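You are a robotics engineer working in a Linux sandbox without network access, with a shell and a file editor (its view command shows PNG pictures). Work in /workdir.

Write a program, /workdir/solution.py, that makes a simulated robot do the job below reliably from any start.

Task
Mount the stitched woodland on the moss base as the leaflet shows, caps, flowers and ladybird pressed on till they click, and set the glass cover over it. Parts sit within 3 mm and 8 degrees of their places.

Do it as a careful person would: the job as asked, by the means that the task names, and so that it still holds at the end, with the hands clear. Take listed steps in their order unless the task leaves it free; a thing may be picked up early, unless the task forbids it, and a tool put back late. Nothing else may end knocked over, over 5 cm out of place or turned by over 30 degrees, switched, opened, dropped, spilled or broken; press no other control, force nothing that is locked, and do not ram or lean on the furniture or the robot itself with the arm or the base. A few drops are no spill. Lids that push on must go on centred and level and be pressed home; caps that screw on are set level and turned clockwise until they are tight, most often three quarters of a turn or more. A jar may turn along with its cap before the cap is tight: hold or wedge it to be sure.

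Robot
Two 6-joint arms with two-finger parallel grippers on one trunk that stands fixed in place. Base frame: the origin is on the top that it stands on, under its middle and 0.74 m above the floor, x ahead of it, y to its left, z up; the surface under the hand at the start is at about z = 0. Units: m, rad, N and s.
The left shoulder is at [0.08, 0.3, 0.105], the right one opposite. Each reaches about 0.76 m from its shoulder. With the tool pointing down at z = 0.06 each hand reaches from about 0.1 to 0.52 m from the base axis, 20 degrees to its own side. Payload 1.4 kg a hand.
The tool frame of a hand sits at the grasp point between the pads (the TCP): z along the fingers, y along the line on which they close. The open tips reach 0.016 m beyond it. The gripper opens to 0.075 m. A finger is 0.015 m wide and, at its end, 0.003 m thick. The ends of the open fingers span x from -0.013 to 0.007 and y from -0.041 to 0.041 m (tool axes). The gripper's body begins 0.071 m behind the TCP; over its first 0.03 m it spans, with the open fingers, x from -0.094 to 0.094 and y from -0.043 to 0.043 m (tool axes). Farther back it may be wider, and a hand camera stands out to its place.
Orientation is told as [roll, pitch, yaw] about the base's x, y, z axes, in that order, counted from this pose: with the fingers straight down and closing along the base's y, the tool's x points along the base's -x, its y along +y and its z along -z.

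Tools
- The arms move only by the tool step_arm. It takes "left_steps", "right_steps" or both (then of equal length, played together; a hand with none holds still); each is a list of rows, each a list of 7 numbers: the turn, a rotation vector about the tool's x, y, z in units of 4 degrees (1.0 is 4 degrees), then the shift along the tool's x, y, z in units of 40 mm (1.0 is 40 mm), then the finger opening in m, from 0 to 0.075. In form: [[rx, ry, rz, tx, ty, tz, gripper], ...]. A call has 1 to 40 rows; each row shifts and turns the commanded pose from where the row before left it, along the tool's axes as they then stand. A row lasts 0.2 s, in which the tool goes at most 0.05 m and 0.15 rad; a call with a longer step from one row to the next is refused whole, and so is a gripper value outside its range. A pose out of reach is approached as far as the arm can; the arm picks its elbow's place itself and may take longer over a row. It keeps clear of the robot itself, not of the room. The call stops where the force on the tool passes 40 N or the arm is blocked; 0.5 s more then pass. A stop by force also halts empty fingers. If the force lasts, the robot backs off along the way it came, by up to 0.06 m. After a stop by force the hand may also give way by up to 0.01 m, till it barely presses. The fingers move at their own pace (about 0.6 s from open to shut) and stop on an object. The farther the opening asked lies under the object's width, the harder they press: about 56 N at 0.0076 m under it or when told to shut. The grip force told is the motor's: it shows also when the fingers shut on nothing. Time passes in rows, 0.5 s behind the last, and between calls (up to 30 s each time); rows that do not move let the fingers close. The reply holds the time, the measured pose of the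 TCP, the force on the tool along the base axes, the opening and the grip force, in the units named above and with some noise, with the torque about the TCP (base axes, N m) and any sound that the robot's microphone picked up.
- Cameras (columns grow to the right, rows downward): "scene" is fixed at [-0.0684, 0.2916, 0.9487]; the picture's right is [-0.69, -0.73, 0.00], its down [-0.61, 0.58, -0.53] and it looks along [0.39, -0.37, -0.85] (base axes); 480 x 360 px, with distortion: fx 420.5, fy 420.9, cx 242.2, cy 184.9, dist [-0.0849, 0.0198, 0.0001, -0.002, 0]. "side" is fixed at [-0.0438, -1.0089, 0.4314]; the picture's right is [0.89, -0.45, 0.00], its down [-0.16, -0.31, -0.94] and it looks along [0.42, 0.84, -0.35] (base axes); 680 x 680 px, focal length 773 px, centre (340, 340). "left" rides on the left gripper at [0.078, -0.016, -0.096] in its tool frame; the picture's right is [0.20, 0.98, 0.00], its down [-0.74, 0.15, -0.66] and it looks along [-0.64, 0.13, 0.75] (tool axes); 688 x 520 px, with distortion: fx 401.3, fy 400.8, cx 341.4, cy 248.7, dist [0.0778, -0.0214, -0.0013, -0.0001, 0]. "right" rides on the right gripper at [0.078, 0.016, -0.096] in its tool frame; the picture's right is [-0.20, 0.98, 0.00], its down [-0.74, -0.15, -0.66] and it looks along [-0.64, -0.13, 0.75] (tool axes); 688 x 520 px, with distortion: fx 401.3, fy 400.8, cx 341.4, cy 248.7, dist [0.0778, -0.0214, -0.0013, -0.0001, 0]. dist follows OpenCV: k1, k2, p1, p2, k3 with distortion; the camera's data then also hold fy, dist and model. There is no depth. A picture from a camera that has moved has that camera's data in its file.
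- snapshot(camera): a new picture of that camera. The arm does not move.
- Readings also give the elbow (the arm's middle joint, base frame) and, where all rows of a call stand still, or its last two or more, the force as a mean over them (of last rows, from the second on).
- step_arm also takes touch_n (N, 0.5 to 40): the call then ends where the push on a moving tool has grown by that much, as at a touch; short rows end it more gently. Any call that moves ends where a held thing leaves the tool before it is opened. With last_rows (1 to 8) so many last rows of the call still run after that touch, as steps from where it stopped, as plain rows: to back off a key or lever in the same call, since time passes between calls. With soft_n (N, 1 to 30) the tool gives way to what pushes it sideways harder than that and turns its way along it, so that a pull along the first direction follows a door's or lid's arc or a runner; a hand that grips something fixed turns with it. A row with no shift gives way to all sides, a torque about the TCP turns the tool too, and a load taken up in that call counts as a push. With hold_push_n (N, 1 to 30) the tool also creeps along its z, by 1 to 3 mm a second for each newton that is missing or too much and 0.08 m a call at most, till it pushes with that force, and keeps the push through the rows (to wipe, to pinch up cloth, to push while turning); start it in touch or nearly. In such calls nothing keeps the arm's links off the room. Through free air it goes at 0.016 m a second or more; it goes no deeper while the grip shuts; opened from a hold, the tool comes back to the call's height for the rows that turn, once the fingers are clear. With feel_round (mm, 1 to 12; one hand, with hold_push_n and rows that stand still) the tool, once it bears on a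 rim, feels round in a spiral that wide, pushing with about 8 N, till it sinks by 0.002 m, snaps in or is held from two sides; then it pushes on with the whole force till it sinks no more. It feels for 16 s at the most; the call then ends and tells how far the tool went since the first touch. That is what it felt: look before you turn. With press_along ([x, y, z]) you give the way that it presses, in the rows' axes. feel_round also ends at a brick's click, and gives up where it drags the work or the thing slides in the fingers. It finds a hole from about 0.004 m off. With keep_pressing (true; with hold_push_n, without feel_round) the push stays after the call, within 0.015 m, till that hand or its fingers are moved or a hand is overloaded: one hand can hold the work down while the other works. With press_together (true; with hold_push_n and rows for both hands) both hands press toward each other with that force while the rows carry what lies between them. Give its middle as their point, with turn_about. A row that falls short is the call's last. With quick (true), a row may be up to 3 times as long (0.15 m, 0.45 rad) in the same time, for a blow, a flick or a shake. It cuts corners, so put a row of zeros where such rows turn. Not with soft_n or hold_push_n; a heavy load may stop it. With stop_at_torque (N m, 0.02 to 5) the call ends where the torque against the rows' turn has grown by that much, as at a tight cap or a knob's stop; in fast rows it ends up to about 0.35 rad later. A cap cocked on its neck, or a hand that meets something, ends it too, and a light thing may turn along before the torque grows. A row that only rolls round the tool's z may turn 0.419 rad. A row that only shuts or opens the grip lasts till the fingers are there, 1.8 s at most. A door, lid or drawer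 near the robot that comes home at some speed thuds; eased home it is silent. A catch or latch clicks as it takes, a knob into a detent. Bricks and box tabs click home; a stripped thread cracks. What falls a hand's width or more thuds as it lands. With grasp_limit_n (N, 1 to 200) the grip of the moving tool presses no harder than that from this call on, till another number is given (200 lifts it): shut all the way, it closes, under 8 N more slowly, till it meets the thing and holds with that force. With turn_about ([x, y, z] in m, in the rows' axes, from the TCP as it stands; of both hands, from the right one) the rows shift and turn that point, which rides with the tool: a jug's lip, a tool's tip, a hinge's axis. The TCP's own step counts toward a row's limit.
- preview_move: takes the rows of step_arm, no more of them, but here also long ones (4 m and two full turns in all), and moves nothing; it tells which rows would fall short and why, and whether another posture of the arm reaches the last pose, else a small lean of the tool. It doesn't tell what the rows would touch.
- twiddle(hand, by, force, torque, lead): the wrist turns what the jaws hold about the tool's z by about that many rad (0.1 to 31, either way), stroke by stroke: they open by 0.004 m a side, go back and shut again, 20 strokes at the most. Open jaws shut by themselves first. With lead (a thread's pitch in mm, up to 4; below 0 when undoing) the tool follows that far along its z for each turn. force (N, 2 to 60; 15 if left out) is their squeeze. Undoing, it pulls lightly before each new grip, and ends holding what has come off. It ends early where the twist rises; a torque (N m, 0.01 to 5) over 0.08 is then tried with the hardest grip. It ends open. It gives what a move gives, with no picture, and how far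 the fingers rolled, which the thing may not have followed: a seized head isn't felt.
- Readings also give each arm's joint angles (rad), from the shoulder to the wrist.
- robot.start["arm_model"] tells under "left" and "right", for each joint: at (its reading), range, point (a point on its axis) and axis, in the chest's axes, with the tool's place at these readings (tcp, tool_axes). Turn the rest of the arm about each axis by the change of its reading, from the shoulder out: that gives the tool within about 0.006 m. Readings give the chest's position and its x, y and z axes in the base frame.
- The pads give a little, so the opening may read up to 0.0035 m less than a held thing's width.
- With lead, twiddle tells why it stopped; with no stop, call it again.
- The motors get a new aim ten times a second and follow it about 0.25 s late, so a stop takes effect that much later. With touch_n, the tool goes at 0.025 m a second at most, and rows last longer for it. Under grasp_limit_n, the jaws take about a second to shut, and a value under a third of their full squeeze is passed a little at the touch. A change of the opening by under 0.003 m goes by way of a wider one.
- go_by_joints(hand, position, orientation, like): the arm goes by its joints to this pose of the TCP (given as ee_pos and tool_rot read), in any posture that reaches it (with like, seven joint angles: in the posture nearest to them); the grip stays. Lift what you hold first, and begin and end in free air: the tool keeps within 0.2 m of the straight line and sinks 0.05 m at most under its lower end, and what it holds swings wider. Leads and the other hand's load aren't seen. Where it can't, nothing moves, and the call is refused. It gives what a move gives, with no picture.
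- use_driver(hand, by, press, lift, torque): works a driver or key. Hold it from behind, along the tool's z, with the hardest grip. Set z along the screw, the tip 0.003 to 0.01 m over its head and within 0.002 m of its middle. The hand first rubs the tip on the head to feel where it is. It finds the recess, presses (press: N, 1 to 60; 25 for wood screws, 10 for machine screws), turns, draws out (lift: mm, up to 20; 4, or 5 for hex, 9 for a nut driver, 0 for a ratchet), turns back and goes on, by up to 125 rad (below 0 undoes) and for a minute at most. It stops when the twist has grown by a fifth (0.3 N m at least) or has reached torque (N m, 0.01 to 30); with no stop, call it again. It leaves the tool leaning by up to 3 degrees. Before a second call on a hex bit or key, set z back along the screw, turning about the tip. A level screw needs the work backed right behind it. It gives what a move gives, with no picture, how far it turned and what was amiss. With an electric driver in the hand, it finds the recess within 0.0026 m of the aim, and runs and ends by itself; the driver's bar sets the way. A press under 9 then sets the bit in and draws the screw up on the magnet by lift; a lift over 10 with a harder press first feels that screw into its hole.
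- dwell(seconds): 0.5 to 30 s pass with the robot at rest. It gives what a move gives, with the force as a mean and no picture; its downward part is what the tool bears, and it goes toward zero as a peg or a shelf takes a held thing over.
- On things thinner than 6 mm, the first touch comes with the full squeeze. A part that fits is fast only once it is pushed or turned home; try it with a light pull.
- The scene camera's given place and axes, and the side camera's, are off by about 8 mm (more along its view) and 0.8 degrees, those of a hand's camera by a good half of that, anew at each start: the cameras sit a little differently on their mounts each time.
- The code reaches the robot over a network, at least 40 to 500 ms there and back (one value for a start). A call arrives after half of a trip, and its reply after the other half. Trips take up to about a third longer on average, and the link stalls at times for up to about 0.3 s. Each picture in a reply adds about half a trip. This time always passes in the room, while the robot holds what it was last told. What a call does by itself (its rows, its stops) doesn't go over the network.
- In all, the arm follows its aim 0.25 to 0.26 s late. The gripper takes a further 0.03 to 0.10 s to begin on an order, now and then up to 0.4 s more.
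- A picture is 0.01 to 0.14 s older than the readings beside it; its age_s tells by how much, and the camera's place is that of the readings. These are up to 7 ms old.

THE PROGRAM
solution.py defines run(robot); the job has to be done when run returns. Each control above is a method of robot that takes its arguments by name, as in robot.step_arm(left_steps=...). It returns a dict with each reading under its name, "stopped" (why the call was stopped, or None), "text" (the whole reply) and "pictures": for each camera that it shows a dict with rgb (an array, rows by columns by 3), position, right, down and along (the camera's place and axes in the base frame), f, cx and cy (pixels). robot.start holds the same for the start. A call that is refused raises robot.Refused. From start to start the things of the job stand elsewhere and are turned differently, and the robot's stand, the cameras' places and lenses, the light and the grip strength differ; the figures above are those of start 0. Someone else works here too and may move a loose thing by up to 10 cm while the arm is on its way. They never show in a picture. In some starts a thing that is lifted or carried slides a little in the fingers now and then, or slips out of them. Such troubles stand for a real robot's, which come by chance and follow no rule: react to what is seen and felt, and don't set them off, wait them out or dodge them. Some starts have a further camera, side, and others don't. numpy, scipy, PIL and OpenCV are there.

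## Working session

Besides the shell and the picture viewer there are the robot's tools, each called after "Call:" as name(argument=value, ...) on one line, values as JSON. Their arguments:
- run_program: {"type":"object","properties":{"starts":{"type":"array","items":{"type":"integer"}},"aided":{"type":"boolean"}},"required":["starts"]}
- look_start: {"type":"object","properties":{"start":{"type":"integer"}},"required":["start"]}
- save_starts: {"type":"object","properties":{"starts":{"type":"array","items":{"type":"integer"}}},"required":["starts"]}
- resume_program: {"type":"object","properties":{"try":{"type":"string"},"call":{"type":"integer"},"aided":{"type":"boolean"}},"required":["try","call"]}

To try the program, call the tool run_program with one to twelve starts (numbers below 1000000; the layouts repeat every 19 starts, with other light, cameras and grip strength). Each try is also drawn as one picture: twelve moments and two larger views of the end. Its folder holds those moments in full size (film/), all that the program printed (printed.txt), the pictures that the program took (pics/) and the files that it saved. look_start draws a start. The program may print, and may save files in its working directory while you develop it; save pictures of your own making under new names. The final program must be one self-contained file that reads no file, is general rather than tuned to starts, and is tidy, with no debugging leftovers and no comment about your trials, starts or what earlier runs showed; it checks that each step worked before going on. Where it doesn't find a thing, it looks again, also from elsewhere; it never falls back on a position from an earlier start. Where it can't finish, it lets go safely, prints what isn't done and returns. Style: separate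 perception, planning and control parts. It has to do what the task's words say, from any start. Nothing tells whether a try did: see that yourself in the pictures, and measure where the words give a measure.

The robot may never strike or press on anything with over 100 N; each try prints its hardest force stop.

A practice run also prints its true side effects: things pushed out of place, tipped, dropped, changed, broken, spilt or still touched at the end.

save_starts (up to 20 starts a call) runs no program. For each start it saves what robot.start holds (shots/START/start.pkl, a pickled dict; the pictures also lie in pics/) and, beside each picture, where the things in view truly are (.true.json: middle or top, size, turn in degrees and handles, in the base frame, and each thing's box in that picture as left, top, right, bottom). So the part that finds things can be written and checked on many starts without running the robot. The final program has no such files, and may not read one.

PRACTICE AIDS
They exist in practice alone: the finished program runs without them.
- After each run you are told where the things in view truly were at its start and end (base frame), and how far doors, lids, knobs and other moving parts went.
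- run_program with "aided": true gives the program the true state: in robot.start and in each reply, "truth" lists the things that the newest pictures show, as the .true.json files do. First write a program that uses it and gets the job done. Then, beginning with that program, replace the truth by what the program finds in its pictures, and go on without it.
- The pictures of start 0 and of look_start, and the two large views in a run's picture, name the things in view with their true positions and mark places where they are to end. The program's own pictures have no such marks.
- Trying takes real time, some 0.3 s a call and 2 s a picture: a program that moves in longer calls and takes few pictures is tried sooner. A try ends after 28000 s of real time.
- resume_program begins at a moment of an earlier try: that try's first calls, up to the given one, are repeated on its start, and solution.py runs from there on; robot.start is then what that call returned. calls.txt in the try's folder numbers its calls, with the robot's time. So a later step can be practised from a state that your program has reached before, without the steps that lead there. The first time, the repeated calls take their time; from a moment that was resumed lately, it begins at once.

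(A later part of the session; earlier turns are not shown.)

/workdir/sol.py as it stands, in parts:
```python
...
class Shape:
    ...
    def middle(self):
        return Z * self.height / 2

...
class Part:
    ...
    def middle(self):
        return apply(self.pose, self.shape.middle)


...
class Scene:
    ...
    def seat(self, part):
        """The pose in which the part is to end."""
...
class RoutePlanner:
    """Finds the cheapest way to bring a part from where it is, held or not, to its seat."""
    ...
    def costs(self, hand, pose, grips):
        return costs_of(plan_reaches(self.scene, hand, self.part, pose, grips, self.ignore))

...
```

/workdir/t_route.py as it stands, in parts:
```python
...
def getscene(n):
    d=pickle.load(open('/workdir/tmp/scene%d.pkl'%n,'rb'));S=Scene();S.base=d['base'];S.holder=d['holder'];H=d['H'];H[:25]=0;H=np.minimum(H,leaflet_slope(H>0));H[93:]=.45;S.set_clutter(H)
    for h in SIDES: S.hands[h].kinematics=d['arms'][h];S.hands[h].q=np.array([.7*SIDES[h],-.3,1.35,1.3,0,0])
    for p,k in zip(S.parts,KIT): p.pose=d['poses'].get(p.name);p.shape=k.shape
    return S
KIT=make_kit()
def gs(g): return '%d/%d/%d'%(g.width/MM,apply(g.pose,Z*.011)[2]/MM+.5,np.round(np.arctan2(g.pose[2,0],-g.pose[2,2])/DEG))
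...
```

```bash
cd /workdir && cat src/38_segmenter.py src/40_views.py src/50_parts.py
```

```text
# =============================================================================================
# Perception: a small convolutional network that tells the material at each place of a picture
# =============================================================================================

SEGMENTER_SHAPES = ((9, 12, 24), (1, 96, 32), (9, 32, 32), (1, 128, 48), (9, 48, 48), (9, 48, 48),
                    (1, 192, 40), (9, 40, 40), (9, 40, 40), (1, 40, 48), (9, 48, 48), (9, 48, 32),
                    (9, 32, 32), (9, 32, 24), (9, 24, 32), (1, 32, 24))


@lru_cache
def segmenter_layers():
    """Weights (taps, inputs, outputs) and biases of each layer."""
    stream = io.BytesIO(zlib.decompress(base64.b85decode("".join(SEGMENTER_WEIGHTS.split()))))
    layers = []
    for shape in SEGMENTER_SHAPES:
        scale, bias = np.frombuffer(stream.read(4 * shape[2]), "<f2").astype("f4").reshape(2, -1)
        weights = np.frombuffer(stream.read(np.prod(shape)), np.int8).reshape(shape)
        layers.append((weights * scale, bias))
    return layers


def colour_balance(pictures):
    """Gains that give the wooden table, which fills most of the pictures, a standard colour."""
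    pixels = np.vstack([rgb[::8, ::8].reshape(-1, 3) for rgb in pictures]) + 1.0
    hues, hue = np.log(pixels[:, :2] / pixels[:, 1:]), (0.16, 0.28)
    for reach in (0.15, 0.07, 0.04, 0.04):
        wooden = (norm(hues - hue, axis=1) < reach) & (pixels[:, 0] > 110)
        hue = np.median(hues[wooden], 0)
    return np.float32((180, 153, 117) / np.median(pixels[wooden], 0))


def convolve(image, weights, bias):
    if len(weights) == 1:
        return image @ weights[0] + bias
    windows = sliding_window_view(np.pad(image, ((1, 1), (1, 1), (0, 0))), (3, 3, image.shape[2]))
    result = np.empty(image.shape[:2] + bias.shape, np.float32)
    for row, out in zip(windows, result):
        np.add(row.reshape(len(row), -1) @ weights.reshape(-1, len(bias)), bias, out=out)
    return result


def segment(rgb):
    """The two likeliest materials of each 2x2 block of pixels, and their shares (of 255)."""
    layers = iter(segmenter_layers())

    def layer(image):
        image = convolve(image, *next(layers))
        return np.maximum(image, 0, out=image)

    def refine(image):
        return np.add(image, layer(image), out=image)

    def halve(image):
        rows, columns = image.shape[0] // 2, image.shape[1] // 2
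        return image.reshape(rows, 2, columns, -1).swapaxes(1, 2).reshape(rows, columns, -1)

    def double(image):
        return image.repeat(2, 1).repeat(2, 0)

    height, width = rgb.shape[:2]
    padded = np.pad(rgb, ((0, -height % 16), (0, -width % 16), (0, 0)), "edge").astype(np.float32)
    opponents = np.float32([[0.6, 3, 0], [0.6, -3, 3], [0.6, 0, -3]])
    fine = layer(halve((np.log(padded + 16) - 4.8) @ opponents))
    medium = refine(layer(halve(fine)))
    coarse = refine(refine(layer(halve(medium))))
    coarse += double(layer(refine(refine(layer(halve(coarse))))))
    medium += double(layer(refine(coarse)))
    fine += double(layer(refine(medium)))
    odds = convolve(layer(fine), *next(layers))[:height // 2, :width // 2]
    labels = [odds.argmax(-1, keepdims=True)]
    odds -= np.take_along_axis(odds, labels[0], -1)
    total = np.exp(np.maximum(odds, -30, out=odds), out=odds) @ np.ones((len(MATERIALS), 1), "f4")
    np.put_along_axis(odds, labels[0], 0, -1)
    labels.append(odds.argmax(-1, keepdims=True))
    shares = [255 / total, 255 / total * np.take_along_axis(odds, labels[1], -1)]
    return np.array(labels, np.uint8)[..., 0], np.rint(shares).astype(np.uint8)[..., 0]


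# =============================================================================================
# Perception: pictures
# =============================================================================================

class View:
    """A picture of a hand's camera, with the motors' angles and the camera's estimated pose."""

    def __init__(self, hand, picture, opening, balance=None):
        self.hand, self.opening, self.rgb, self.balance = hand, opening, picture["rgb"], balance
        self.doubt = 0.7             # how far off the pose may be, in pixels
        self.size = np.array(self.rgb.shape[1::-1])
        self.focal = np.array([picture["f"], picture.get("fy", picture["f"])])
        self.centre = np.array([picture["cx"], picture["cy"]])
        self.distortion = np.array(picture.get("dist", np.zeros(5)), float)
        u, _, vt = np.linalg.svd(np.array([picture[k] for k in ("right", "down", "along")]).T)
        self.pose = shift(picture["position"])
        self.pose[:3, :3] = u @ vt
        self.q = backward(SIDES[hand], self.pose @ inverse(CAMERA_MOUNT[SIDES[hand]]))

    @property
    def eye(self):
        return self.pose[:3, 3]

    def project(self, points, pose=None):
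        """Pixels at which world points appear."""
        pose = self.pose if pose is None else pose
        local = (points - pose[:3, 3]) @ pose[:3, :3]
        flat = np.where(local[..., 2:] > MM, local[..., :2] / np.maximum(local[..., 2:], MM), 9.0)
        k1, k2, p1, p2 = self.distortion[:4]
        r2 = np.minimum(np.sum(flat ** 2, -1, keepdims=True), 2.0)
        tangential = np.array([p2, p1])
        gain = 1 + r2 * (k1 + k2 * r2) + 2 * (flat @ tangential)[..., None]
        return (flat * gain + r2 * tangential) * self.focal + self.centre

    def bearings(self, pixels):
        """Unit directions, in the camera's own axes, of the rays through (n, 2) pixels."""
        flat = ((np.reshape(pixels, (-1, 1, 2)) - self.centre) / self.focal).astype(float)
        if not len(flat):
            return np.zeros((0, 3))
        flat = cv2.undistortPoints(flat, np.eye(3), self.distortion)[:, 0]
        return unit(np.c_[flat, np.ones(len(flat))])

    def rays(self, pixels):
        return self.bearings(pixels) @ self.pose[:3, :3].T

    def on_level(self, pixels, height):
        """Where the rays through the pixels meet a level plane."""
        rays = self.rays(pixels)
        return self.eye + rays * (height - self.eye[2]) / np.minimum(rays[:, 2:], -1e-3)

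    def contains(self, pixels, border=2):
        inside = (pixels > border) & (pixels < self.size - 1 - border)
        return inside[..., 0] & inside[..., 1]

    @cached_property
    def segments(self):
        return segment(np.minimum(self.rgb * self.balance, 255))

    def shed(self):
        """Keeps only the materials of the picture, which take far less memory."""
        self.segments, self.rgb = self.segments, None
        return self

    @property
    def labels(self):
        return self.segments[0][0]

    def material_at(self, pixels):
        """The likeliest material at the pixels; beyond the picture, as if the robot hid it."""
        cells = np.clip(pixels + 0.5, 0, self.size - 1).astype(int) // 2
        return np.where(self.contains(pixels), self.labels[cells[..., 1], cells[..., 0]], ROBOT)

    def share(self, materials, pixels):
        """How much of the picture at each pixel is of the material given for it."""
        labels, shares = (maps.reshape(2, -1) for maps in self.segments)
        fine, cell = np.modf(np.clip((pixels - 0.5) / 2, 0, self.size / 2 - 1.001))
        columns, total = self.size[0] // 2, 0
        corner = (cell[..., 1] * columns + cell[..., 0]).astype(int)
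        for i, j in itertools.product((0, 1), (0, 1)):
            at = corner + i + j * columns
            weight = abs(1 - i - fine[..., 0]) * abs(1 - j - fine[..., 1])
            total = total + weight * (shares[:, at] * (labels[:, at] == materials)).max(0)
        return total / 255

    @cached_property
    def blobs(self):
        """For each material of the parts, the middles of its patches, in pixels."""
        found = {}
        for material in range(ROBOT + 1, len(MATERIALS)):
            mask = (self.labels == material).astype(np.uint8)
            _, _, stats, middles = cv2.connectedComponentsWithStats(mask)
            found[material] = 2 * middles[1:][stats[1:, cv2.CC_STAT_AREA] >= 10] + 0.5
        return found


def sample(image, pixels):
    """The image's values at a 2-D array of fractional pixels."""
    return cv2.remap(image, pixels.astype(np.float32), None, cv2.INTER_LINEAR,
                     borderMode=cv2.BORDER_REPLICATE)


def square_grid(half, pitch):
    """Points of a square raster in the plane z = 0."""
    ticks = np.arange(-round(half / pitch), round(half / pitch) + 1) * pitch
    return np.stack(np.broadcast_arrays(ticks[None], ticks[:, None], 0.0), -1)


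def best_match(image, template):
    """Correlation and sub-pixel offset from the image's middle of the template's best match."""
    scores = cv2.matchTemplate(image, template, cv2.TM_CCOEFF_NORMED)
    _, best, _, (i, j) = cv2.minMaxLoc(scores)
    if not (0 < i < scores.shape[1] - 1 and 0 < j < scores.shape[0] - 1):
        return -1.0, np.zeros(2)
    before, after = scores[[j, j - 1], [i - 1, i]], scores[[j, j + 1], [i + 1, i]]
    fine = 0.5 * (before - after) / np.minimum(before - 2 * best + after, -1e-9)
    return best, np.array([i, j]) + fine - (np.array(scores.shape[::-1]) - 1) / 2


# =============================================================================================
# Perception: the poses of the parts
# =============================================================================================

# How well a pose is known beforehand: shifts (mm) and turns (degrees) about x, y and z.
STANDING = np.array([30, 30, 3, 0.7, 0.7, 60])
LYING = np.array([30, 30, 3, 8, 8, 60])
NEARLY_KNOWN = np.array([2.5, 2.5, 1.0, 0.4, 0.4, 3])
OFFERED = np.array([3, 3, 3, 0.5, 0.5, 0.5])
IN_HAND = np.array([2, 0.7, 0.6, 1, 2.5, 1])         # z is along the camera's line of sight
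IN_SEAT = np.array([0.3, 0.3, 3, 1.5, 1.5, 1.5])
RING_HEIGHT, RING_THICKNESS = 1.5 * MM, 5.5 * MM


def ring_outline(view, pose):
    """The two edges of the cover's brass ring, in the form of outline()."""
    spokes = turn_z(np.arange(60) * np.pi / 30)[:, :3, 0]
    ring = spokes * COVER_RADIUS + Z * RING_HEIGHT
    across = unit(np.cross(np.cross(Z, spokes), ring - apply(inverse(pose), view.eye)))
    points = np.vstack([ring + side * across * RING_THICKNESS / 2 for side in (1, -1)])
    pixels = view.project(apply(pose, points))
    return (points, pixels, unit(pixels - np.roll(pixels, len(ring), 0)),
            np.full(len(points), MATERIAL["brass"]))


def outline(view, shape, pose):
    """Points on the visible edges of a shape's pieces, their pixels, normals and materials."""
    eye_height = apply(inverse(pose), view.eye)[2]
    pieces = []
    for material, corners in shape.pieces:
        pixels = view.project(apply(pose, corners))
        if material == OTHER or not view.contains(pixels, -400).all():
            continue
        hull = cv2.convexHull(pixels.astype(np.float32), returnPoints=False)[:, 0]
        sides = pixels[np.roll(hull, -1)] - pixels[hull]
        normals = unit(sides[:, ::-1] * [1, -1])
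        run = np.r_[0, np.cumsum(norm(sides, axis=1))]
        places = np.interp(np.arange(1, run[-1], 2 + run[-1] / 80), run, np.arange(len(run)))
        side, along = places.astype(int), places[:, None] % 1
        points = corners[hull[side]] * (1 - along) + corners[np.roll(hull, -1)[side]] * along
        depth = max(corners[:, 2].min() - eye_height, eye_height - corners[:, 2].max())
        pieces.append((material, depth, points, normals[side],
                       normals, np.sum(normals * pixels[hull], 1)))
    edges = [ring_outline(view, pose) if shape.kind == "cover" else
             (np.zeros((0, 3)), np.zeros((0, 2)), np.zeros((0, 2)), np.zeros(0, int))]
    for material, depth, points, normals, own, _ in pieces:
        pixels = view.project(apply(pose, points))
        shown = np.ones(len(points), bool)
        for other, other_depth, _, _, walls, offsets in pieces:
            if walls is not own and (other == material or other_depth < depth):
                shown &= ((pixels + normals) @ walls.T - offsets).max(1) > 0.5
                shown &= (pixels @ walls.T - offsets).max(1) > (0 if other == material else 1.5)
        edges.append((points[shown], pixels[shown], normals[shown], np.full(shown.sum(), material)))
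    return [np.concatenate(column) for column in zip(*edges)]


def find_edges(view, shape, pose, reach):
    """How far out the picture has its edge at each point of the outline; NaN for no edge.

    Points at which something else may hide the shape are left out.
    """
    points, pixels, normals, materials = outline(view, shape, pose)
    steps = np.linspace(-reach, reach, 17)
    share = view.share(materials[:, None], pixels[:, None] + normals[:, None] * steps[:, None])
    inner, outer = share[:, :-1], share[:, 1:]
    places = steps[:-1] + (inner - 0.5) / np.maximum(inner - outer, 1e-3) * reach / 8
    places = np.where((inner >= 0.5) & (outer < 0.5), places, np.inf)
    misses = np.take_along_axis(places, abs(places).argmin(1)[:, None], 1)[:, 0]
    found = np.isfinite(misses)
    beyond = view.material_at(pixels + normals * np.where(found, misses + 2.5, -1)[:, None])
    free = (beyond < ROBOT) | np.isin(beyond, materials)
    return points[free], normals[free], np.where(found, misses, np.nan)[free]


def fit_pose(shape, views, guess, doubt, frame=None, reaches=(8, 4, 2, 2)):
    """The pose near the guess at which the shape's outline lies on the edges in the views.

    doubt is the spread of the guess along and about the axes of the frame, and reaches are how
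    far (mm) edges are sought in each round.  Each view may be a little off as a whole, and its
    edges a little wide.
    """
    frame = shift(apply(guess, shape.middle)) if frame is None else frame
    pose, axes, pivot = guess, frame[:3, :3], apply(inverse(guess), frame[:3, 3])
    for reach in reaches:
        middle = apply(pose, pivot)
        so_far = np.r_[(middle - frame[:3, 3]) @ axes / MM,
                       turn_vector(pose @ inverse(guess)) @ axes / DEG, np.zeros(3 * len(views))]
        stiffness = np.r_[doubt, np.ravel([(view.doubt, view.doubt, 0.25) for view in views])] ** -2.0
        slopes, misses, scales = [], [], []
        for k, view in enumerate(views):
            pixels = max(reach * MM * view.focal[0] / norm(middle - view.eye), 3)
            points, normals, miss = find_edges(view, shape, pose, pixels)
            found = ~np.isnan(miss)
            points, normals = apply(pose, points[found]), normals[found]
            moved = view.project(points[:, None] + np.eye(4, 3) * MM)
            gradient = np.einsum("nij,nj->ni", moved[:, :3] - moved[:, 3:], normals)
            slope = np.zeros((len(points), len(stiffness)))
            slope[:, :3] = gradient @ axes
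            slope[:, 3:6] = np.cross(points - middle, gradient) @ axes * DEG / MM
            slope[:, 6 + 3 * k:9 + 3 * k] = np.c_[normals, np.ones(len(points))]
            slopes.append(slope)
            misses.append(miss[found])
            scales.append(np.full(len(points), pixels / 7))
        slope, miss, scale = map(np.concatenate, (slopes, misses, scales))
        move = np.zeros(len(stiffness))
        for leniency in (3, 1.5, 1, 1):
            weighted = slope.T / (1 + ((miss - slope @ move) / (leniency * scale)) ** 2)
            move = np.linalg.solve(weighted @ slope + np.diag(stiffness),
                                   weighted @ miss - stiffness * so_far)
        pose = shift(axes @ move[:3] * MM) @ about(middle, turn(axes @ move[3:6] * DEG)) @ pose
    return pose


def agreement(shape, views, pose):
    """The share of the shape's outline that lies on edges in the views, from 0 to 1."""
    misses = np.concatenate([[], *(find_edges(view, shape, pose, 4)[2] for view in views)])
    return np.nansum(1 - (misses / 4) ** 2) / (len(misses) + 5)


def fit_held(hand, views):
    """The pose of a hand's load, which may have slid or swung round, and its agreement."""
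    shape, tool, fits = hand.load.shape, hand.tool, []
    sight = apply(hand.hold, shape.middle) - hand.kinematics.mount[:3, 3]
    frame = tool @ shift(PADS) @ turn_y(np.arctan2(sight[0], sight[2]))
    swings = DEG * np.array([0, -12, 12, -25, 25, -45, 45, -70, 70])
    for slide, swing in itertools.product((0, 8 * MM), swings):
        guess = shift(-Z * slide) @ tool @ about(PADS, turn_y(swing)) @ hand.hold
        doubt = IN_HAND * (2 if slide or swing else 1)
        pose = fit_pose(shape, views, guess, doubt, frame, (6, 3, 1.5, 1.5))
        score = agreement(shape, views, pose)
        fits.append((pose, score - 0.08 * bool(slide or swing) - 0.05 * abs(swing)))
        if score > 0.6:
            break
    return max(fits, key=lambda fit: fit[1])


def clearest_views(views, shape, pose, count):
    """The views that show a place best, from directions that differ."""
    probes = apply(pose, shape.balls[:, :3])
    if shape.kind == "cover":
        probes = apply(pose, shape.corners[:24])
    lines = np.array([view.eye for view in views]) - probes.mean(0)
    worth = np.array([np.mean(view.material_at(view.project(probes)) != ROBOT) ** 2
                      for view in views]) / norm(lines, axis=1)
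    chosen = []
    while len(chosen) < count and worth.max() > 0.05:
        best = worth.argmax()
        chosen.append(views[best])
        worth *= np.minimum(0.4 + angle_between(lines, lines[best]), 1)
        worth[best] = 0
    return chosen


def guess_poses(scene, shape, views, count):
    """Rough resting poses of a shape that put its pieces on patches of their materials."""
    material = [m for m, _ in shape.pieces if MATERIALS[m] not in ("wood", "brass")][-1]
    corners = np.vstack([corners for m, corners in shape.pieces if m == material])
    guesses = []
    for k, rest in enumerate(shape.rests):
        turned = turn_z(np.arange(1 if k == 0 and shape.is_round else 24) * np.pi / 12) @ rest
        centres = apply(turned, corners.mean(0))
        for level in (0, HOLDER_HEIGHT, BASE_HEIGHT):
            sunk = k == 0 and level > 0 and shape.has_peg
            height = level - sunk * PEG_LENGTH + centres[0, 2]
            spots = np.vstack([view.on_level(view.blobs[material], height) for view in views])
            _, first = np.unique(np.rint(spots / (4 * MM)), axis=0, return_index=True)
            spots = spots[first][norm(spots[first], axis=1) < 0.85]
            spots = spots[scene.ground_distance(spots * [1, 1, 0] + Z * level) < 0.02]
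            guesses.append((shift(spots[:, None] - centres) @ turned).reshape(-1, 4, 4))
    guesses = np.concatenate(guesses)
    probes = [(m, c.mean(0) + 0.33 * np.ptp(c, axis=0) * way)
              for m, c in shape.pieces for way in (X, -X, Z, -Z)]
    materials, points = (np.array(column) for column in zip(*probes))
    points = apply(guesses, points)
    own = np.isin(np.arange(len(MATERIALS)), materials)
    hits, looks = np.zeros(len(guesses)), np.full(len(guesses), len(probes) / 2)
    for view in views:
        near = view.contains(view.project(points[:, 0]), -60)
        seen = view.material_at(view.project(points[near]))
        hits[near] += own[seen].sum(1) + (seen == materials).sum(1)
        looks[near] += (own[seen] | (seen < ROBOT)).sum(1)
    score, best = hits / looks, []
    while len(best) < count and len(score) and score.max() > 0.6:
        k = score.argmax()
        best.append(guesses[k])
        score[norm(points - points[k], axis=-1)[:, 2::4].max(1) < 0.3 * shape.height] = 0
    if shape.kind == "snail":
        best += [pose @ shift(-5 * MM * X) @ turn_z(np.pi) for pose in best[:2]]
    return best


def guess_cover(views):
    """The place on the table at which most brass lies on a circle of the cover's size."""
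    pitch = 4 * MM
    votes = np.zeros((300, 600), np.float32)
    corner = np.array([-0.2, -1.2, 0])
    for view in views:
        pixels = 2 * np.argwhere(view.labels == MATERIAL["brass"])[:, ::-1] + 0.5
        cells = np.rint((view.on_level(pixels, RING_HEIGHT) - corner) / pitch)[:, :2]
        cells = cells[np.all((cells >= 0) & (cells < votes.shape), 1)].astype(int)
        votes[cells[:, 0], cells[:, 1]] += 1
    ring = np.exp(-((norm(square_grid(0.11, pitch), axis=-1) - COVER_RADIUS) / pitch) ** 2)
    score = cv2.filter2D(np.sqrt(votes), -1, ring, borderType=cv2.BORDER_CONSTANT)
    return shift(corner + pitch * np.r_[np.unravel_index(score.argmax(), score.shape), 0])


def find_parts(scene, parts, views):
    """Gives those of the parts a pose that the views show resting somewhere.

    Returns the places where the others may be.
    """
    candidates = []
    for part in parts:
        shape = part.shape
        cover = shape.kind == "cover"
        for guess in [guess_cover(views)] if cover else guess_poses(scene, shape, views, 6):
            some = clearest_views(views, shape, guess, 6)
            if some:
                shown = scene.exposed(shape, guess)
                pose = fit_pose(shown, some, guess, STANDING if guess[2, 2] > 0.9 else LYING)
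                unlikely = 0.05 * (pose[2, 2] < 0.8 and not shape.has_peg) + 0.25 / len(some) ** 2
                candidates.append((agreement(shown, some, pose) - unlikely, part, pose))
    candidates.sort(key=lambda candidate: -candidate[0])
    hints = {}
    for score, part, pose in candidates:
        if part.pose is None and score > 0.2 and not scene.is_taken(part.shape, pose):
            if score > 0.45:
                part.pose = pose
            else:
                hints.setdefault(part, apply(pose, part.shape.middle))
    return list(hints.values())


def is_well_seen(part, views):
    """Whether the views that agree on the part are near enough and far enough apart to fix it."""
    lines = [view.eye - part.middle for view in clearest_views(views, part.shape, part.pose, 6)
             if agreement(part.shape, [view], part.pose) > 0.3]
    knowledge = sum(((np.eye(3) - np.outer(unit(line), unit(line))) / (line @ line) for line in lines),
                    np.zeros((3, 3)))
    return np.linalg.eigvalsh(knowledge)[0] > 2
```

```bash
cd /workdir && cat src/45_calibration.py src/52_surroundings.py; cat fake.py dev0.py
```

```text
# =============================================================================================
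# Perception: landmarks, and the calibration of the arms from them
# =============================================================================================

FINGER_TIP = np.array([5.0, 1.7, 13.5]) * MM


def finger_tips(opening):
    """Where the two finger tips that the camera sees are, in the tool's frame."""
    return (FINGER_TIP + Y * opening / 2) * np.array([[1, 1, 1], [1, -1, 1]])


def find_finger_tips(view):
    """Pixels of the tips of the dark fingers, which point up in the picture."""
    grey = view.rgb.mean(-1).astype(np.float32)
    tips = view.project(finger_tips(view.opening), CAMERA_MOUNT[SIDES[view.hand]])
    for tip in tips:
        for size, darkness in ((120, 0.3), (30, 0.5)):
            patch = cv2.resize(cv2.getRectSubPix(grey, (size, size), tuple(tip)), None,
                               fx=4, fy=4, interpolation=cv2.INTER_CUBIC)
            dark, light = np.percentile(patch, 3), np.median(patch[:2 * size])
            mask = patch <= dark + darkness * (light - dark)
            _, labels, stats, _ = cv2.connectedComponentsWithStats(mask.astype(np.uint8))
            rows, columns = np.nonzero(labels == 1 + np.argmax(stats[1:, cv2.CC_STAT_AREA]))
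            tip += (np.array([columns[:1600].mean(), rows[:1600].mean()]) + 0.5) / 4 - size / 2
    return tips


def nudged(pose, change):
    """The pose after a small shift (mm) and turn (degrees) along its own axes."""
    step = turn(change[3:] * DEG)
    step[:3, 3] = change[:3] * MM
    return pose @ step


def resect(view, points, pixels, doubt):
    """The camera pose near the view's own from which the points appear at the pixels."""
    def residuals(change):
        miss = view.project(points, nudged(view.pose, change)) - pixels
        return np.r_[soften(miss.ravel() / 0.2, doubt), change / doubt * [1, 1, 1, 4, 4, 4]]

    return nudged(view.pose, least_squares(residuals, np.zeros(6), rounds=20))


@lru_cache
def rim_template(slot):
    """The light rim of a round socket or of a slot, as seen from above."""
    x, y, _ = np.moveaxis(square_grid(12, 0.25), -1, 0)
    away = np.hypot(x, y) - 5.5
    if slot:
        away = np.minimum(np.hypot(np.maximum(abs(x) - 8.3, 0), abs(y) - 4.4),
                          np.hypot(x + 8.3, np.maximum(abs(y) - 4.4, 0)))
    return np.exp(-away ** 2).astype(np.float32)


def match_socket_pattern(spots):
    """Turn and shift, as complex numbers, that lay the sockets on the spots, or None."""
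    spots, sockets = spots[:, 0] + 1j * spots[:, 1], SOCKETS[:, 0] + 1j * SOCKETS[:, 1]
    i, j = np.nonzero(~np.eye(len(spots), dtype=bool))
    a, b = np.triu_indices(len(sockets), 1)
    gain = (spots[i] - spots[j])[:, None] / (sockets[a] - sockets[b])
    offset = spots[i, None] - gain * sockets[a]
    likely = abs(np.log(abs(gain))) < 0.2
    if not likely.any():
        return None
    gain, offset = gain[likely], offset[likely]
    miss = abs((gain[:, None] * sockets + offset[:, None])[..., None] - spots).min(-1)
    score = np.maximum(1 - (miss / (6 * MM)) ** 2, 0).sum(-1)
    best = np.argmax(score)
    return (gain[best], offset[best]) if score[best] > 5.3 else None


def find_sockets(view, near):
    """Finds the empty base: its rough pose, and which sockets show at which pixels; or None."""
    grid = square_grid(0.15, MM) + [near[0], near[1], BASE_HEIGHT]
    green = sample(view.rgb[..., 1], view.project(grid))
    dark = green < 0.5 * np.percentile(green[110:190, 110:190], 70)
    _, _, stats, middles = cv2.connectedComponentsWithStats(dark.astype(np.uint8), connectivity=4)
    holes = (stats[:, cv2.CC_STAT_AREA] > 30) & (stats[:, 2:4].max(1) < 22)
    match = match_socket_pattern(middles[holes][:30] * MM + grid[0, 0, :2])
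    if match is None:
        return None
    gain, offset = match
    base = shift([offset.real, offset.imag, BASE_HEIGHT]) @ turn_z(np.angle(gain))
    pixels = view.project(apply(base, SOCKETS * abs(gain)))
    seen = np.ones(len(SOCKETS), bool)
    pale = view.rgb[..., 0].astype(np.float32) + view.rgb[..., 2]
    for search in (5 * MM, 3 * MM, 2 * MM):
        pose = resect(view, apply(base, SOCKETS[seen]), pixels[seen], 15.0)
        for k, socket in enumerate(SOCKETS):
            window = view.project(apply(base, socket + square_grid(12 * MM + search, MM / 4)), pose)
            patch = sample(pale, window)
            score, move = best_match(np.maximum(patch - np.median(patch), 0),
                                     rim_template(k >= FIRST_SLOT))
            seen[k] = score > 0.7 and view.contains(window).all()
            pixels[k] = view.project(apply(base, socket + np.r_[move, 0] * MM / 4), pose)
    return (base, np.flatnonzero(seen), pixels[seen]) if seen.sum() >= 5 else None


def find_features(view):
    """Distinct spots of a picture outside the fingers: their bearings and descriptions."""
    grey = cv2.cvtColor(view.rgb, cv2.COLOR_RGB2GRAY)
    free = cv2.erode(np.uint8(view.labels != ROBOT), np.ones((9, 9))).repeat(2, 0).repeat(2, 1)
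    spots, descriptions = cv2.SIFT_create(500, contrastThreshold=0.03).detectAndCompute(grey, free)
    if not spots:
        return np.zeros((0, 3)), np.zeros((0, 128), np.float32)
    return view.bearings(np.array([spot.pt for spot in spots]) - 0.25), unit(np.sqrt(descriptions))


def ray_gaps(eyes_a, rays_a, eyes_b, rays_b):
    """For pairs of rays: the angle by which they miss each other, and where they come closest."""
    across = np.cross(rays_a, rays_b)
    sine = np.maximum(norm(across, axis=-1), 1e-6)
    between = eyes_b - eyes_a
    along_a = np.sum(np.cross(between, rays_b) * across, -1) / sine ** 2
    along_b = np.sum(np.cross(between, rays_a) * across, -1) / sine ** 2
    gap = np.sum(between * across, -1) / sine
    return gap / np.maximum(np.hypot(along_a, along_b), 0.1), eyes_a + rays_a * along_a[:, None]


def match_features(views):
    """Rows of (view a, bearing in a, view b, bearing in b) for spots that two views share."""
    features = [find_features(view) for view in views]
    rows = [np.zeros((0, 8))]
    for a, b in itertools.combinations(range(len(views)), 2):
        (bearings_a, words_a), (bearings_b, words_b) = features[a], features[b]
        if min(len(words_a), len(words_b)) < 2:
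            continue
        unlike = 1 - words_a @ words_b.T
        first, second = np.partition(unlike, 1, axis=1)[:, :2].T
        in_a, in_b = bearings_a, bearings_b[unlike.argmin(1)]
        rays_a, rays_b = in_a @ views[a].pose[:3, :3].T, in_b @ views[b].pose[:3, :3].T
        gap, point = ray_gaps(views[a].eye, rays_a, views[b].eye, rays_b)
        good = np.flatnonzero((first < 0.6 * second) & (first < 0.08) & (abs(gap) < 0.025)
                              & (abs(point[:, 2] - 0.1) < 0.14)
                              & (angle_between(rays_a, rays_b) > 0.1))
        if len(good) >= 3:
            good = good[::1 + len(good) // 12]
            rows.append(np.c_[np.full(len(good), a), in_a[good], np.full(len(good), b), in_b[good]])
    return np.concatenate(rows)


class Calibration:
    """Estimates the errors of both arms and the pose of the base from what the cameras saw."""

    def __init__(self):
        self.arms = {hand: Kinematics(side) for hand, side in SIDES.items()}
        self.base = None
        self.views, self.tips, self.sockets = [], [], []
        self.matches = np.zeros((0, 8))

    def add(self, view, near):
        """Takes in a view, and the sockets in it of the base, which is near the point."""
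        self.views.append(view)
        found = find_sockets(view, near) if view.contains(view.project(near)) else None
        if found:
            self.base = found[0]
            self.sockets.append((view, *found[1:]))

    def sightings(self, hand):
        return sum(view.hand == hand for view, _, _ in self.sockets)

    def finish(self, tip_views):
        """Fits the errors to the sockets and finger tips, and then to all spots that views share."""
        self.tips = [(view, find_finger_tips(view)) for view in tip_views]
        self.solve(50)
        self.solve(1.5)
        self.matches = match_features(self.views)
        self.solve(4)
        self.solve(1.2)

    def camera_pose(self, view):
        return self.arms[view.hand].tool(view.q) @ self.arms[view.hand].mount

    def solve(self, tolerance):
        """Refits; misses over the tolerance (pixels) count less."""
        hands = np.array([view.hand for view in self.views])
        q = np.array([view.q for view in self.views])
        torques = gravity_torques(q)
        a, b = self.matches[:, 0].astype(int), self.matches[:, 4].astype(int)
        base_before = self.base

        def unpack(x):
            arms = {hand: Kinematics(SIDES[hand], errors)
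                    for hand, errors in zip(SIDES, np.split(x[3:], 2))}
            return arms, base_before @ shift([x[0] / 100, x[1] / 100, 0]) @ turn_z(x[2] / 20)

        def misses(x):
            arms, base = unpack(x)
            poses = np.zeros((len(q), 4, 4))
            for hand, arm in arms.items():
                own = hands == hand
                poses[own] = arm.tool(q[own], torques[own]) @ arm.mount
            sockets = [view.project(apply(base, SOCKETS[seen]), poses[self.views.index(view)])
                       - pixels for view, seen, pixels in self.sockets]
            tips = [view.project(finger_tips(view.opening), arms[view.hand].mount) - pixels
                    for view, pixels in self.tips]
            gaps, _ = ray_gaps(
                poses[a, :3, 3], np.einsum("nij,nj->ni", poses[a, :3, :3], self.matches[:, 1:4]),
                poses[b, :3, 3], np.einsum("nij,nj->ni", poses[b, :3, :3], self.matches[:, 5:]))
            return np.concatenate(sockets).ravel(), np.ravel(tips), gaps * self.views[0].focal[0]

        def residuals(x):
            sockets, tips, gaps = misses(x)
            return np.r_[soften(np.r_[sockets, gaps], tolerance), 4 * soften(tips, tolerance), x]

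        x = least_squares(residuals, np.r_[0, 0, 0, self.arms["left"].errors,
                                           self.arms["right"].errors], rounds=12)
        self.arms, self.base = unpack(x)
        for view in self.views:
            view.pose = self.camera_pose(view)


# =============================================================================================
# Perception: the base, the holder and what else stands about
# =============================================================================================

FARTHEST = 0.72                      # the arms stay within this distance ahead


def material_votes(views, points, material):
    """For each point, in how many views it lies on the material, and in how many on other ground."""
    hits, misses = np.zeros((2,) + points.shape[:-1], np.float32)
    for view in views:
        seen = view.material_at(view.project(points))
        hits += seen == material
        misses += (seen < ROBOT) & (seen != material)
    return hits, misses


def guess_place(views, material, height, radius):
    """The rough middle of the large thing that is of the material; None if it does not show."""
    pitch = 8 * MM
    grid = square_grid(0.9, pitch)[:, 100:200] + Z * height
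    hits, misses = material_votes(views, grid, material)
    disc = (norm(square_grid(radius, pitch), axis=-1) <= radius).astype(np.float32)
    score = cv2.filter2D((hits - misses) / (hits + misses + 0.5), -1, disc / disc.sum())
    return grid.reshape(-1, 3)[score.argmax()] if score.max() > 0.25 else None


def find_holder(views):
    """The pose of the board in which the tall parts stand; None if there is none."""
    near = guess_place(views, HOLDER, HOLDER_HEIGHT, 0.13)
    if near is None:
        return None
    grid = square_grid(0.22, 2 * MM) + near
    inside = np.ones(grid.shape[:2], bool)
    for points in (grid, grid * [1, 1, 0]):
        hits, misses = material_votes(views, points, HOLDER)
        inside &= hits > 4 * misses
    inside = cv2.morphologyEx(inside.astype(np.uint8), cv2.MORPH_OPEN, np.ones((5, 5)))
    _, labels, stats, _ = cv2.connectedComponentsWithStats(inside)
    if len(stats) < 2:
        return None
    points = grid[labels == 1 + stats[1:, cv2.CC_STAT_AREA].argmax()][:, :2]
    middle, size, angle = cv2.minAreaRect((points / MM).astype(np.float32))
    return shift(np.r_[middle, 0] * MM) @ turn_z((angle + 90 * (size[0] > size[1])) * DEG)


def table_cells():
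    indices = np.moveaxis(np.indices(CLUTTER_CELLS[:2] + (1,))[..., 0], 0, -1)
    return CLUTTER_CORNER + CLUTTER_PITCH * indices


def unknown_clutter():
    """Heights that things at the back of the table are not expected to pass."""
    return np.interp(table_cells()[..., 0], [0.46, 0.6, FARTHEST - 0.01, FARTHEST],
                     [0, 0.19, 0.27, 0.45])


def map_clutter(views):
    """Heights up to which each cell of the table may be taken by things that are not of the kit.

    A point is free if the cameras have seen the table or the kit through it.
    """
    cells = table_cells()
    heights = np.zeros(CLUTTER_CELLS[:2])
    x, y = cells[..., 0], cells[..., 1]
    taken = (x > 0.04) & ((x > 0.115) | (abs(y) > 0.42))
    levels = np.r_[0.01:0.06:0.01, 0.06:0.31:0.02]
    for level, above in zip(levels, levels[1:]):
        points = cells[taken] + Z * level
        through, blocked = np.zeros((2, len(points)))
        for view in views:
            seen = view.material_at(view.project(points))
            downward = view.eye[2] - level > 0.25 * norm(points - view.eye, axis=1)
            through += (seen != OTHER) & (seen != ROBOT) & downward
            blocked += seen == OTHER
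        taken[taken] = through < 1 + (blocked > 3)
        heights[taken] = above
    return np.where(x > FARTHEST, 0.45, np.minimum(heights, leaflet_slope(heights > 0)))


def leaflet_slope(taken):
    """Limits to the heights of cells: what covers much of the table is a leaflet, and leans back."""
    large = cv2.morphologyEx(taken.astype(np.uint8), cv2.MORPH_OPEN, np.ones((13, 1))) > 0
    large &= np.arange(len(taken))[:, None] * CLUTTER_PITCH + CLUTTER_CORNER[0] > 0.42
    return np.where(large, 0.01 + 1.5 * CLUTTER_PITCH * np.cumsum(large, 0), np.inf)


MOSS_PITCH = 0.5 * MM


def moss_picture(view, pose, base, half):
    """The moss as seen from straight above, and where it is in plain view."""
    pixels = view.project(apply(base, square_grid(half, MOSS_PITCH)), pose)
    grey = np.log(sample(view.rgb[..., 1], pixels).astype(np.float32) + 16)
    return grey - cv2.blur(grey, (15, 15)), view.material_at(pixels) == BASE


def learn_moss(calibration):
    """A picture of the empty moss in the base's frame, from the steepest views of it."""
    base, pictures = calibration.base, []
    for view, seen, pixels in sorted(calibration.sockets,
                                     key=lambda s: -unit(s[0].eye - base[:3, 3])[2])[:12]:
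        pose = resect(view, apply(base, SOCKETS[seen]), pixels, 1.0)
        pictures.append(moss_picture(view, pose, base, MOSS_RADIUS))
    grey, shown = (np.array(column, np.float32) for column in zip(*pictures))
    return (grey * shown).sum(0) / np.maximum(shown.sum(0), 1)


def match_moss(view, base, moss):
    """The camera's pose according to the moss's pattern, given the base's; None without a match."""
    pose, half = view.pose, 16
    for search in (10, 3):
        grey, shown = moss_picture(view, pose, base, MOSS_RADIUS + search * MOSS_PITCH)
        points, moves = [], []
        for i, j in itertools.product(range(half + 2, len(moss) - half, 24), repeat=2):
            point = np.array([j - len(moss) // 2, i - len(moss) // 2, 0]) * MOSS_PITCH
            window = np.s_[i - half:i + half + 2 * search + 1, j - half:j + half + 2 * search + 1]
            if norm(point) < MOSS_RADIUS - 0.011 and shown[window].mean() > 0.95:
                score, move = best_match(grey[window],
                                         moss[i - half:i + half + 1, j - half:j + half + 1])
                if score > 0.55:
                    points.append(point)
                    moves.append(np.r_[move, 0] * MOSS_PITCH)
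        if len(points) < 10:
            return None
        pixels = view.project(apply(base, np.add(points, moves)), pose)
        points = apply(base, np.array(points))
        pose = resect(view, points, pixels, 2.0)
    return pose if np.sum(norm(view.project(points, pose) - pixels, axis=1) < 1) >= 10 else None


def refind_base(view, near, moss):
    """The rough pose of a base whose middle is near the point, at any heading; None if unseen."""
    grey, shown = moss_picture(view, view.pose, shift(near), MOSS_RADIUS + 0.025)
    grey = cv2.pyrDown(grey * cv2.erode(shown.astype(np.float32), np.ones((15, 15))))
    disc = norm(square_grid(MOSS_RADIUS, MOSS_PITCH), axis=-1) < MOSS_RADIUS - 5 * MM
    template, matches = cv2.pyrDown(moss * disc), []
    for angle in np.arange(0, 360, 1.5):
        rotation = cv2.getRotationMatrix2D((len(template) // 2,) * 2, -angle, 1)
        score, move = best_match(grey, cv2.warpAffine(template, rotation, template.shape))
        matches.append((score, shift(near + np.r_[move, 0] * 2 * MOSS_PITCH) @ turn_z(angle * DEG)))
    score, pose = max(matches, key=lambda match: match[0])
    return pose if score > 0.2 else None


def locate_base(view, guess, moss):
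    """The pose of the base, which is within some 2 cm of the guess; None if it is not there."""
    guess = shift([*guess[:2, 3], BASE_HEIGHT]) @ turn_z(heading(guess))
    camera = match_moss(view, guess, moss)
    if camera is None:
        guess = refind_base(view, guess[:3, 3], moss)
        camera = None if guess is None else match_moss(view, guess, moss)
    return None if camera is None else view.pose @ inverse(camera) @ guess


"""kinematic stand-in for the robot, to catch crashes early"""
from sol import *
class Fake:
    class Refused(Exception): pass
    def __init__(s):
        s.T={h:forward(k,np.array([0,.433,1.33,1.386,0,0])) for h,k in SIDES.items()};s.g={h:.075 for h in SIDES};s.start=s.rep();s.rows=0
    def rep(s):
        from scipy.spatial.transform import Rotation as Rot
        r={'stopped':None,'text':''}
        for h in SIDES: r[h+'_ee_pos']=s.T[h][:3,3].copy();r[h+'_tool_rot']=Rot.from_matrix((s.T[h]@TOOL_DOWN)[:3,:3]).as_euler('xyz');r[h+'_width']=s.g[h]
        return r
    def step_arm(s,**k):
        for h in SIDES:
            for r in k.get(h+'_steps',[]):
                r=np.array(r);assert norm(r[:3])*4*DEG<=.15 and norm(r[3:6])*.04<=.05,r
                s.T[h]=s.T[h]@shift(r[3:6]*.04)@turn(r[:3]*4*DEG);s.g[h]=r[6];s.rows+=1
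        return s.rep()
    def go_by_joints(s,**k): return s.rep()
    def dwell(s,**k): return s.rep()
    def snapshot(s,camera):
        T=s.T[camera]@CAMERA_MOUNT[SIDES[camera]]
        return {'pictures':{camera:dict(rgb=np.zeros((520,688,3),np.uint8),position=T[:3,3],right=T[:3,0],down=T[:3,1],along=T[:3,2],f=401,cx=341,cy=248)}}
import sys,os,re,pickle,time;sys.path.insert(0,'/workdir')
if 'SOLDIR' in os.environ: sys.path.insert(0,os.environ['SOLDIR'])
from sol import *
if 'WEIGHTS' in os.environ:
    import sol;_W=pickle.load(open(os.environ['WEIGHTS'],'rb'));_W=[(_W[i][:-1].reshape(s),_W[i][-1]) for i,s in zip([0,1,2,3,4,11,5,6,12,7,13,8,14,9,10,15],SEGMENTER_SHAPES)];sol.segmenter_layers=lambda:_W
np.set_printoptions(precision=3,suppress=True,linewidth=200)
def one_thread():
    import ctypes
        d=ctypes.CDLL(l)
        for f in ('scipy_openblas_set_num_threads64_','scipy_openblas_set_num_threads','openblas_set_num_threads'):
            if hasattr(d,f): getattr(d,f)(1)
    cv2.setNumThreads(1)
one_thread()
def startno(): return int(re.search(r'start(\d+)',os.getcwd()).group(1))
def rule_clutter(sy,floor=0.):
    x=CLUTTER_CORNER[0]+np.arange(CLUTTER_CELLS[0])[:,None]*.01;y=CLUTTER_CORNER[1]+np.arange(CLUTTER_CELLS[1])[None]*.01
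    h=np.zeros(CLUTTER_CELLS[:2])+floor
    h=np.where((y<sy-.18)&(y>sy-.59),np.clip((x-.515)*1.45,floor,.26),h)
    h=np.where(((y>sy+.22)|(y<sy-.84))&(x>.13),.2,h)
    return np.where(x>.74,.45,h)
class Log:
    def __init__(s,robot): s.robot=robot;s.L=[];s.Refused=robot.Refused;s.start=robot.start;s.truth=robot.start.get('truth');s.n=0
    def __getattr__(s,k):
        def f(**a):
            s.n+=1;r=getattr(s.robot,k)(**a)
            if r.get('truth'): s.truth=r['truth']
            return r
        return f
    def add(s,v,tag,**k):
        import copy;v=copy.copy(v);v.rgb=None;s.L.append(dict(v=v,tag=tag,n=s.n,truth=s.truth,**k));pickle.dump(s.L,open('log.pkl','wb'))
def load(run):
    import glob
    L=pickle.load(open(run+'/log.pkl','rb'))
    F=sorted((f for f in glob.glob(run+'/pics/*.png') if '/000_' not in f),key=lambda f:int(f.split('/')[-1].split('_')[0]))
    for l,f in zip(L,F): l['file']=f;l['v'].rgb=cv2.imread(f)[...,::-1].copy()
    return L
```

```bash
cd /workdir && rm -f cache/*.pkl && cat > t_inf.py <<'E'
from t_route import *
for n in (6,11,12,13,16,17,18):
    S=getscene(n);print(n,[p.name for p in S.parts if p.pose is None],S.base[:3,3].round(2))
E
python3 t_inf.py; sed -i 's/    return S$/    S.sought=[];return S/' t_route.py; time python3 t_route.py 6 11 12 13 16 17 18
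```

```text
6 [] [ 0.31 -0.13  0.03]
11 [] [0.28 0.36 0.03]
12 ['white flower'] [0.33 0.27 0.03]
13 [] [0.31 0.26 0.03]
16 [] [ 0.32 -0.17  0.03]
17 ['ladybird'] [ 0.3  -0.05  0.03]
18 ['outer acorn', 'white flower'] [0.32 0.26 0.03]
6: snail l hand 14/5/80 6.8; tall fern l hand 20/16/-100 7.3; short fern l hand 20/16/-90 7.4; 
  red cap INF [inf inf 0.6 0.5] [ 0.15 -0.32  0.01] alone 2.3; 
  ladybird INF [inf 1.1 2.6 2. ] [ 0.35 -0.26  0.  ] alone inf; cpu 7
11: 
  tall fern INF [inf inf 0.9 inf] [0.61 0.73 0.01] alone inf; 
  short fern INF [1.  inf 0.6 inf] [0.46 0.4  0.  ] alone inf; cpu 5
12: inner acorn l hand 16/31/-110 12.8; outer acorn l  16/31/-50 7.6; 
  snail INF [inf inf 0.5 inf] [0.55 0.61 0.02] alone 8.6; 
  tall fern INF [1.  inf 0.6 inf] [0.07 0.5  0.  ] alone 15.1; 
  short fern INF [4.1 inf 0.7 inf] [0.54 0.54 0.  ] alone 19.9; cpu 9
13: 
  short stalk INF [inf inf 0.6 1.1] [0.48 0.44 0.02] alone inf; tall fern l hand 20/16/-90 15.5; short fern l hand 20/16/110 12.5; yellow cap l  34/7/-30 4.7; cpu 5
16: 
  inner acorn INF [inf inf 0.9 0.7] [0.55 0.18 0.02] alone inf; outer acorn l hand 8/4/-100 7.8; snail r hand 14/5/70 12.3; 
  short stalk INF [inf inf 0.8 0.6] [0.46 0.27 0.03] alone inf; 
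  medium stalk INF [inf inf 0.6 0.4] [0.54 0.24 0.03] alone inf; 
  tall fern INF [inf inf 1.3 0.8] [0.36 0.32 0.  ] alone inf; short fern l hand 20/20/80 7.4; 
  short stem INF [inf inf 0.9 0.9] [0.34 0.36 0.03] alone inf; 
  blue flower INF [inf inf 1.1 0.6] [0.24 0.35 0.01] alone inf; 
  red cap INF [inf inf 1.  0.6] [ 0.15 -0.32  0.01] alone inf; cpu 10
17: tall fern l hand 20/16/90 7.3; short fern l hand 20/16/100 6.9; cpu 5
18: snail l set 19/28/-30 8.5; tall fern l hand 20/16/90 15.0; 
  short fern INF [inf inf 0.8 1.2] [0.52 0.6  0.  ] alone 11.1; cpu 8
real	0m49.714s
user	0m48.869s
sys	0m0.354s
```

```bash
cd /workdir && cat > t_inf.py <<'E'
from t_route import *
def upto(n,name):
    S=getscene(n)
    for p in S.parts:
        if p.name==name: return S,p
        p.pose=S.seat(p)
if __name__=='__main__':
  for n,name in ((6,'ladybird'),(0,'ladybird'),(0,'red cap'),(0,'blue flower'),(0,'cover'),(11,'cover'),(11,'short fern')):
    S,p=upto(n,name);P=RoutePlanner(S,p,np.random.default_rng(0));print(n,name,p.middle.round(2),S.seat(p)[:3,3].round(3))
    C=np.array([P.costs(h,x,P.grips) for x in(p.pose,S.seat(p)) for h in S.hands.values()])
    for g,c in zip(P.grips,C.T):
        if c.min()<np.inf: print('   ',gs(g),'%.1f %.1f'%(g.mounting_cost,g.retreat[2,3]/MM),c.round(1))
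E
python3 t_inf.py
```

```text
6 ladybird [ 0.35 -0.26  0.  ] [ 0.34  -0.132  0.125]
    18/7/-160 5.0 -25.1 [inf 1.1 inf inf]
    18/7/-80 5.0 -23.8 [inf inf 3.6 4.5]
    18/7/-70 5.0 -23.3 [inf inf 4.1 4.3]
    18/7/-30 2.6 -22.5 [inf inf inf 3.4]
    18/7/-20 1.4 -22.3 [inf inf inf 2.4]
    18/7/-10 0.5 -22.1 [inf inf inf  2.]
    18/7/10 0.0 -22.1 [inf inf inf 2.5]
    18/7/20 0.3 -22.3 [inf inf inf 2.4]
    18/7/30 1.0 -22.5 [inf inf 3.7 2.4]
    18/7/40 2.1 -22.7 [inf inf 2.6 2.3]
    18/7/50 3.5 -23.0 [inf inf 2.7 2.7]
    18/7/60 5.0 -23.1 [inf inf 3.4 inf]
    18/7/140 5.0 -25.9 [inf 2.2 inf inf]
    18/7/160 5.0 -24.7 [inf 1.4 inf inf]
    18/7/180 5.0 -22.9 [inf 1.1 inf inf]
0 ladybird [ 0.42 -0.44  0.01] [ 0.348 -0.132  0.125]
    18/7/-80 5.0 -23.8 [inf inf 3.6 4.5]
    18/7/-70 5.0 -23.3 [inf inf 4.1 4.3]
    18/7/-40 4.2 -22.7 [inf 1.8 inf inf]
    18/7/-30 2.6 -22.5 [inf 1.4 inf 3.4]
    18/7/-20 1.4 -22.3 [inf 1.2 inf 2.4]
    18/7/-10 0.5 -22.1 [inf  1. inf  2.]
    18/7/0 0.1 -22.1 [inf 0.9 inf inf]
    18/7/10 0.0 -22.1 [inf 1.  inf 2.5]
    18/7/20 0.3 -22.3 [inf 1.1 inf 2.4]
    18/7/30 1.0 -22.5 [inf 1.3 4.7 2.4]
    18/7/40 2.1 -22.7 [inf inf 2.9 2.3]
    18/7/50 3.5 -23.0 [inf inf 2.7 2.7]
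    18/7/60 5.0 -23.1 [inf inf 3.2 inf]
0 red cap [ 0.22 -0.3   0.01] [ 0.348 -0.132  0.102]
    52/7/-80 5.0 -42.0 [inf inf 2.3 2.7]
    52/7/-70 5.0 -41.5 [inf inf 1.7 1.7]
    52/7/-60 5.0 -40.6 [inf inf 1.3 1.2]
    52/7/-50 5.0 -39.2 [1.6 2.3 0.9 0.9]
    52/7/-40 4.2 -37.4 [2.6 1.6 0.7 0.7]
    52/7/-30 2.6 -35.2 [inf 1.3 0.6 0.6]
    52/7/-20 1.4 -34.8 [inf 1.  inf 0.5]
    52/7/-10 0.5 -35.6 [inf 0.8 inf 0.7]
    52/7/0 0.1 -35.9 [inf 0.8 inf 1.6]
    52/7/10 0.0 -35.6 [inf 0.8 inf 0.9]
    52/7/20 0.3 -34.8 [inf 0.9 inf 0.8]
    52/7/30 1.0 -35.2 [inf 1.3 2.1 0.9]
    52/7/40 2.1 -37.4 [inf inf 1.4 1.3]
    52/7/50 3.5 -39.2 [inf inf 2.5 2.8]
0 blue flower [0.29 0.19 0.03] [ 0.313 -0.191  0.094]
    28/11/-80 5.0 -29.1 [inf inf 2.1 2.8]
    28/11/-70 5.0 -28.8 [inf inf 1.6 1.7]
    28/11/-60 5.0 -28.1 [4.3 inf 1.3 1.4]
    28/11/-50 5.0 -27.0 [1.2 1.4 1.  1.1]
    28/11/-40 3.9 -25.6 [1.  1.1 0.8 0.8]
    28/11/-30 2.4 -24.0 [0.8 0.9 inf 0.7]
    28/11/-20 1.2 -22.8 [0.7 0.9 inf 0.6]
    28/11/-10 0.5 -22.0 [0.6 inf inf 0.6]
    28/11/0 0.1 -21.9 [0.6 inf inf 0.8]
    28/11/10 0.0 -22.4 [0.6 0.9 inf 0.7]
    28/11/20 0.4 -22.7 [0.6 0.9 inf 0.7]
    28/11/30 1.0 -24.4 [0.7 1.  inf 0.8]
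    28/11/40 2.1 -25.9 [0.9 1.2 1.4 0.9]
    28/11/50 3.4 -27.1 [inf inf 1.3 1.1]
    28/11/60 5.0 -28.0 [inf inf 1.7 1.6]
    28/11/70 5.0 -28.6 [inf inf 3.5 inf]
0 cover [ 0.25 -0.51  0.09] [ 0.315 -0.132  0.018]
    27/167/-80 0.0 -60.0 [inf 2.  1.7 2. ]
    27/166/-70 0.0 -60.0 [inf 1.5 1.4 1.5]
    27/165/-60 0.0 -57.3 [inf 1.1 1.1 1.2]
    27/164/-50 0.0 -43.8 [inf 0.9 inf 0.9]
    27/163/-40 0.0 -37.3 [inf 1.  inf 1.4]
    27/165/60 0.0 -60.0 [inf 1.5 inf 1.8]
11 cover [ 0.45 -0.03  0.08] [0.282 0.36  0.018]
    27/167/-80 0.0 -60.0 [1.7 1.7 inf inf]
    27/166/-70 0.0 -60.0 [1.3 1.3 inf inf]
    27/165/-60 0.0 -57.3 [1.1 1.  1.4 inf]
    27/164/-50 0.0 -43.8 [inf 0.9 1.1 inf]
11 short fern [0.46 0.4  0.  ] [0.315 0.415 0.022]
    5/38/-30 1.7 -44.9 [inf inf 3.1 inf]
    5/38/-20 0.9 -55.1 [inf inf 0.8 inf]
    5/38/-10 0.5 -56.9 [inf inf 0.6 inf]
    5/38/0 0.4 -57.5 [inf inf 0.8 inf]
    5/50/-30 1.5 -41.7 [inf inf 1.1 inf]
    5/50/-20 0.9 -43.8 [inf inf 0.7 inf]
    5/50/-10 0.6 -45.1 [inf inf 0.6 inf]
    5/50/0 0.5 -45.5 [inf inf 0.8 inf]
    5/63/-40 2.0 -29.0 [inf inf 1.3 inf]
    5/63/-30 1.3 -30.5 [inf inf 0.9 inf]
    5/63/-20 0.9 -31.6 [inf inf 0.7 inf]
    5/63/-10 0.7 -32.2 [inf inf 0.7 inf]
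    5/63/0 0.7 -32.5 [inf inf 0.8 inf]
    20/16/-110 5.0 -23.0 [1.2 inf inf inf]
    20/16/-100 5.0 -21.9 [ 1. inf inf inf]
    20/16/-90 5.0 -21.9 [3.6 inf inf inf]
    20/16/30 1.0 -43.3 [inf inf 2.7 inf]
    20/16/40 2.0 -33.6 [inf inf 3.4 inf]
    20/20/-110 5.0 -23.8 [1.2 inf inf inf]
    20/20/-100 5.0 -22.5 [1.1 inf inf inf]
    20/19/40 2.0 -35.4 [inf inf 2.1 inf]
    12/18/-20 1.0 -60.0 [inf inf 1.7 inf]
    12/18/-10 0.4 -60.0 [inf inf 1.3 inf]
    12/18/0 0.0 -60.0 [inf inf 1.2 inf]
    12/18/10 0.0 -60.0 [inf inf 2.4 inf]
```

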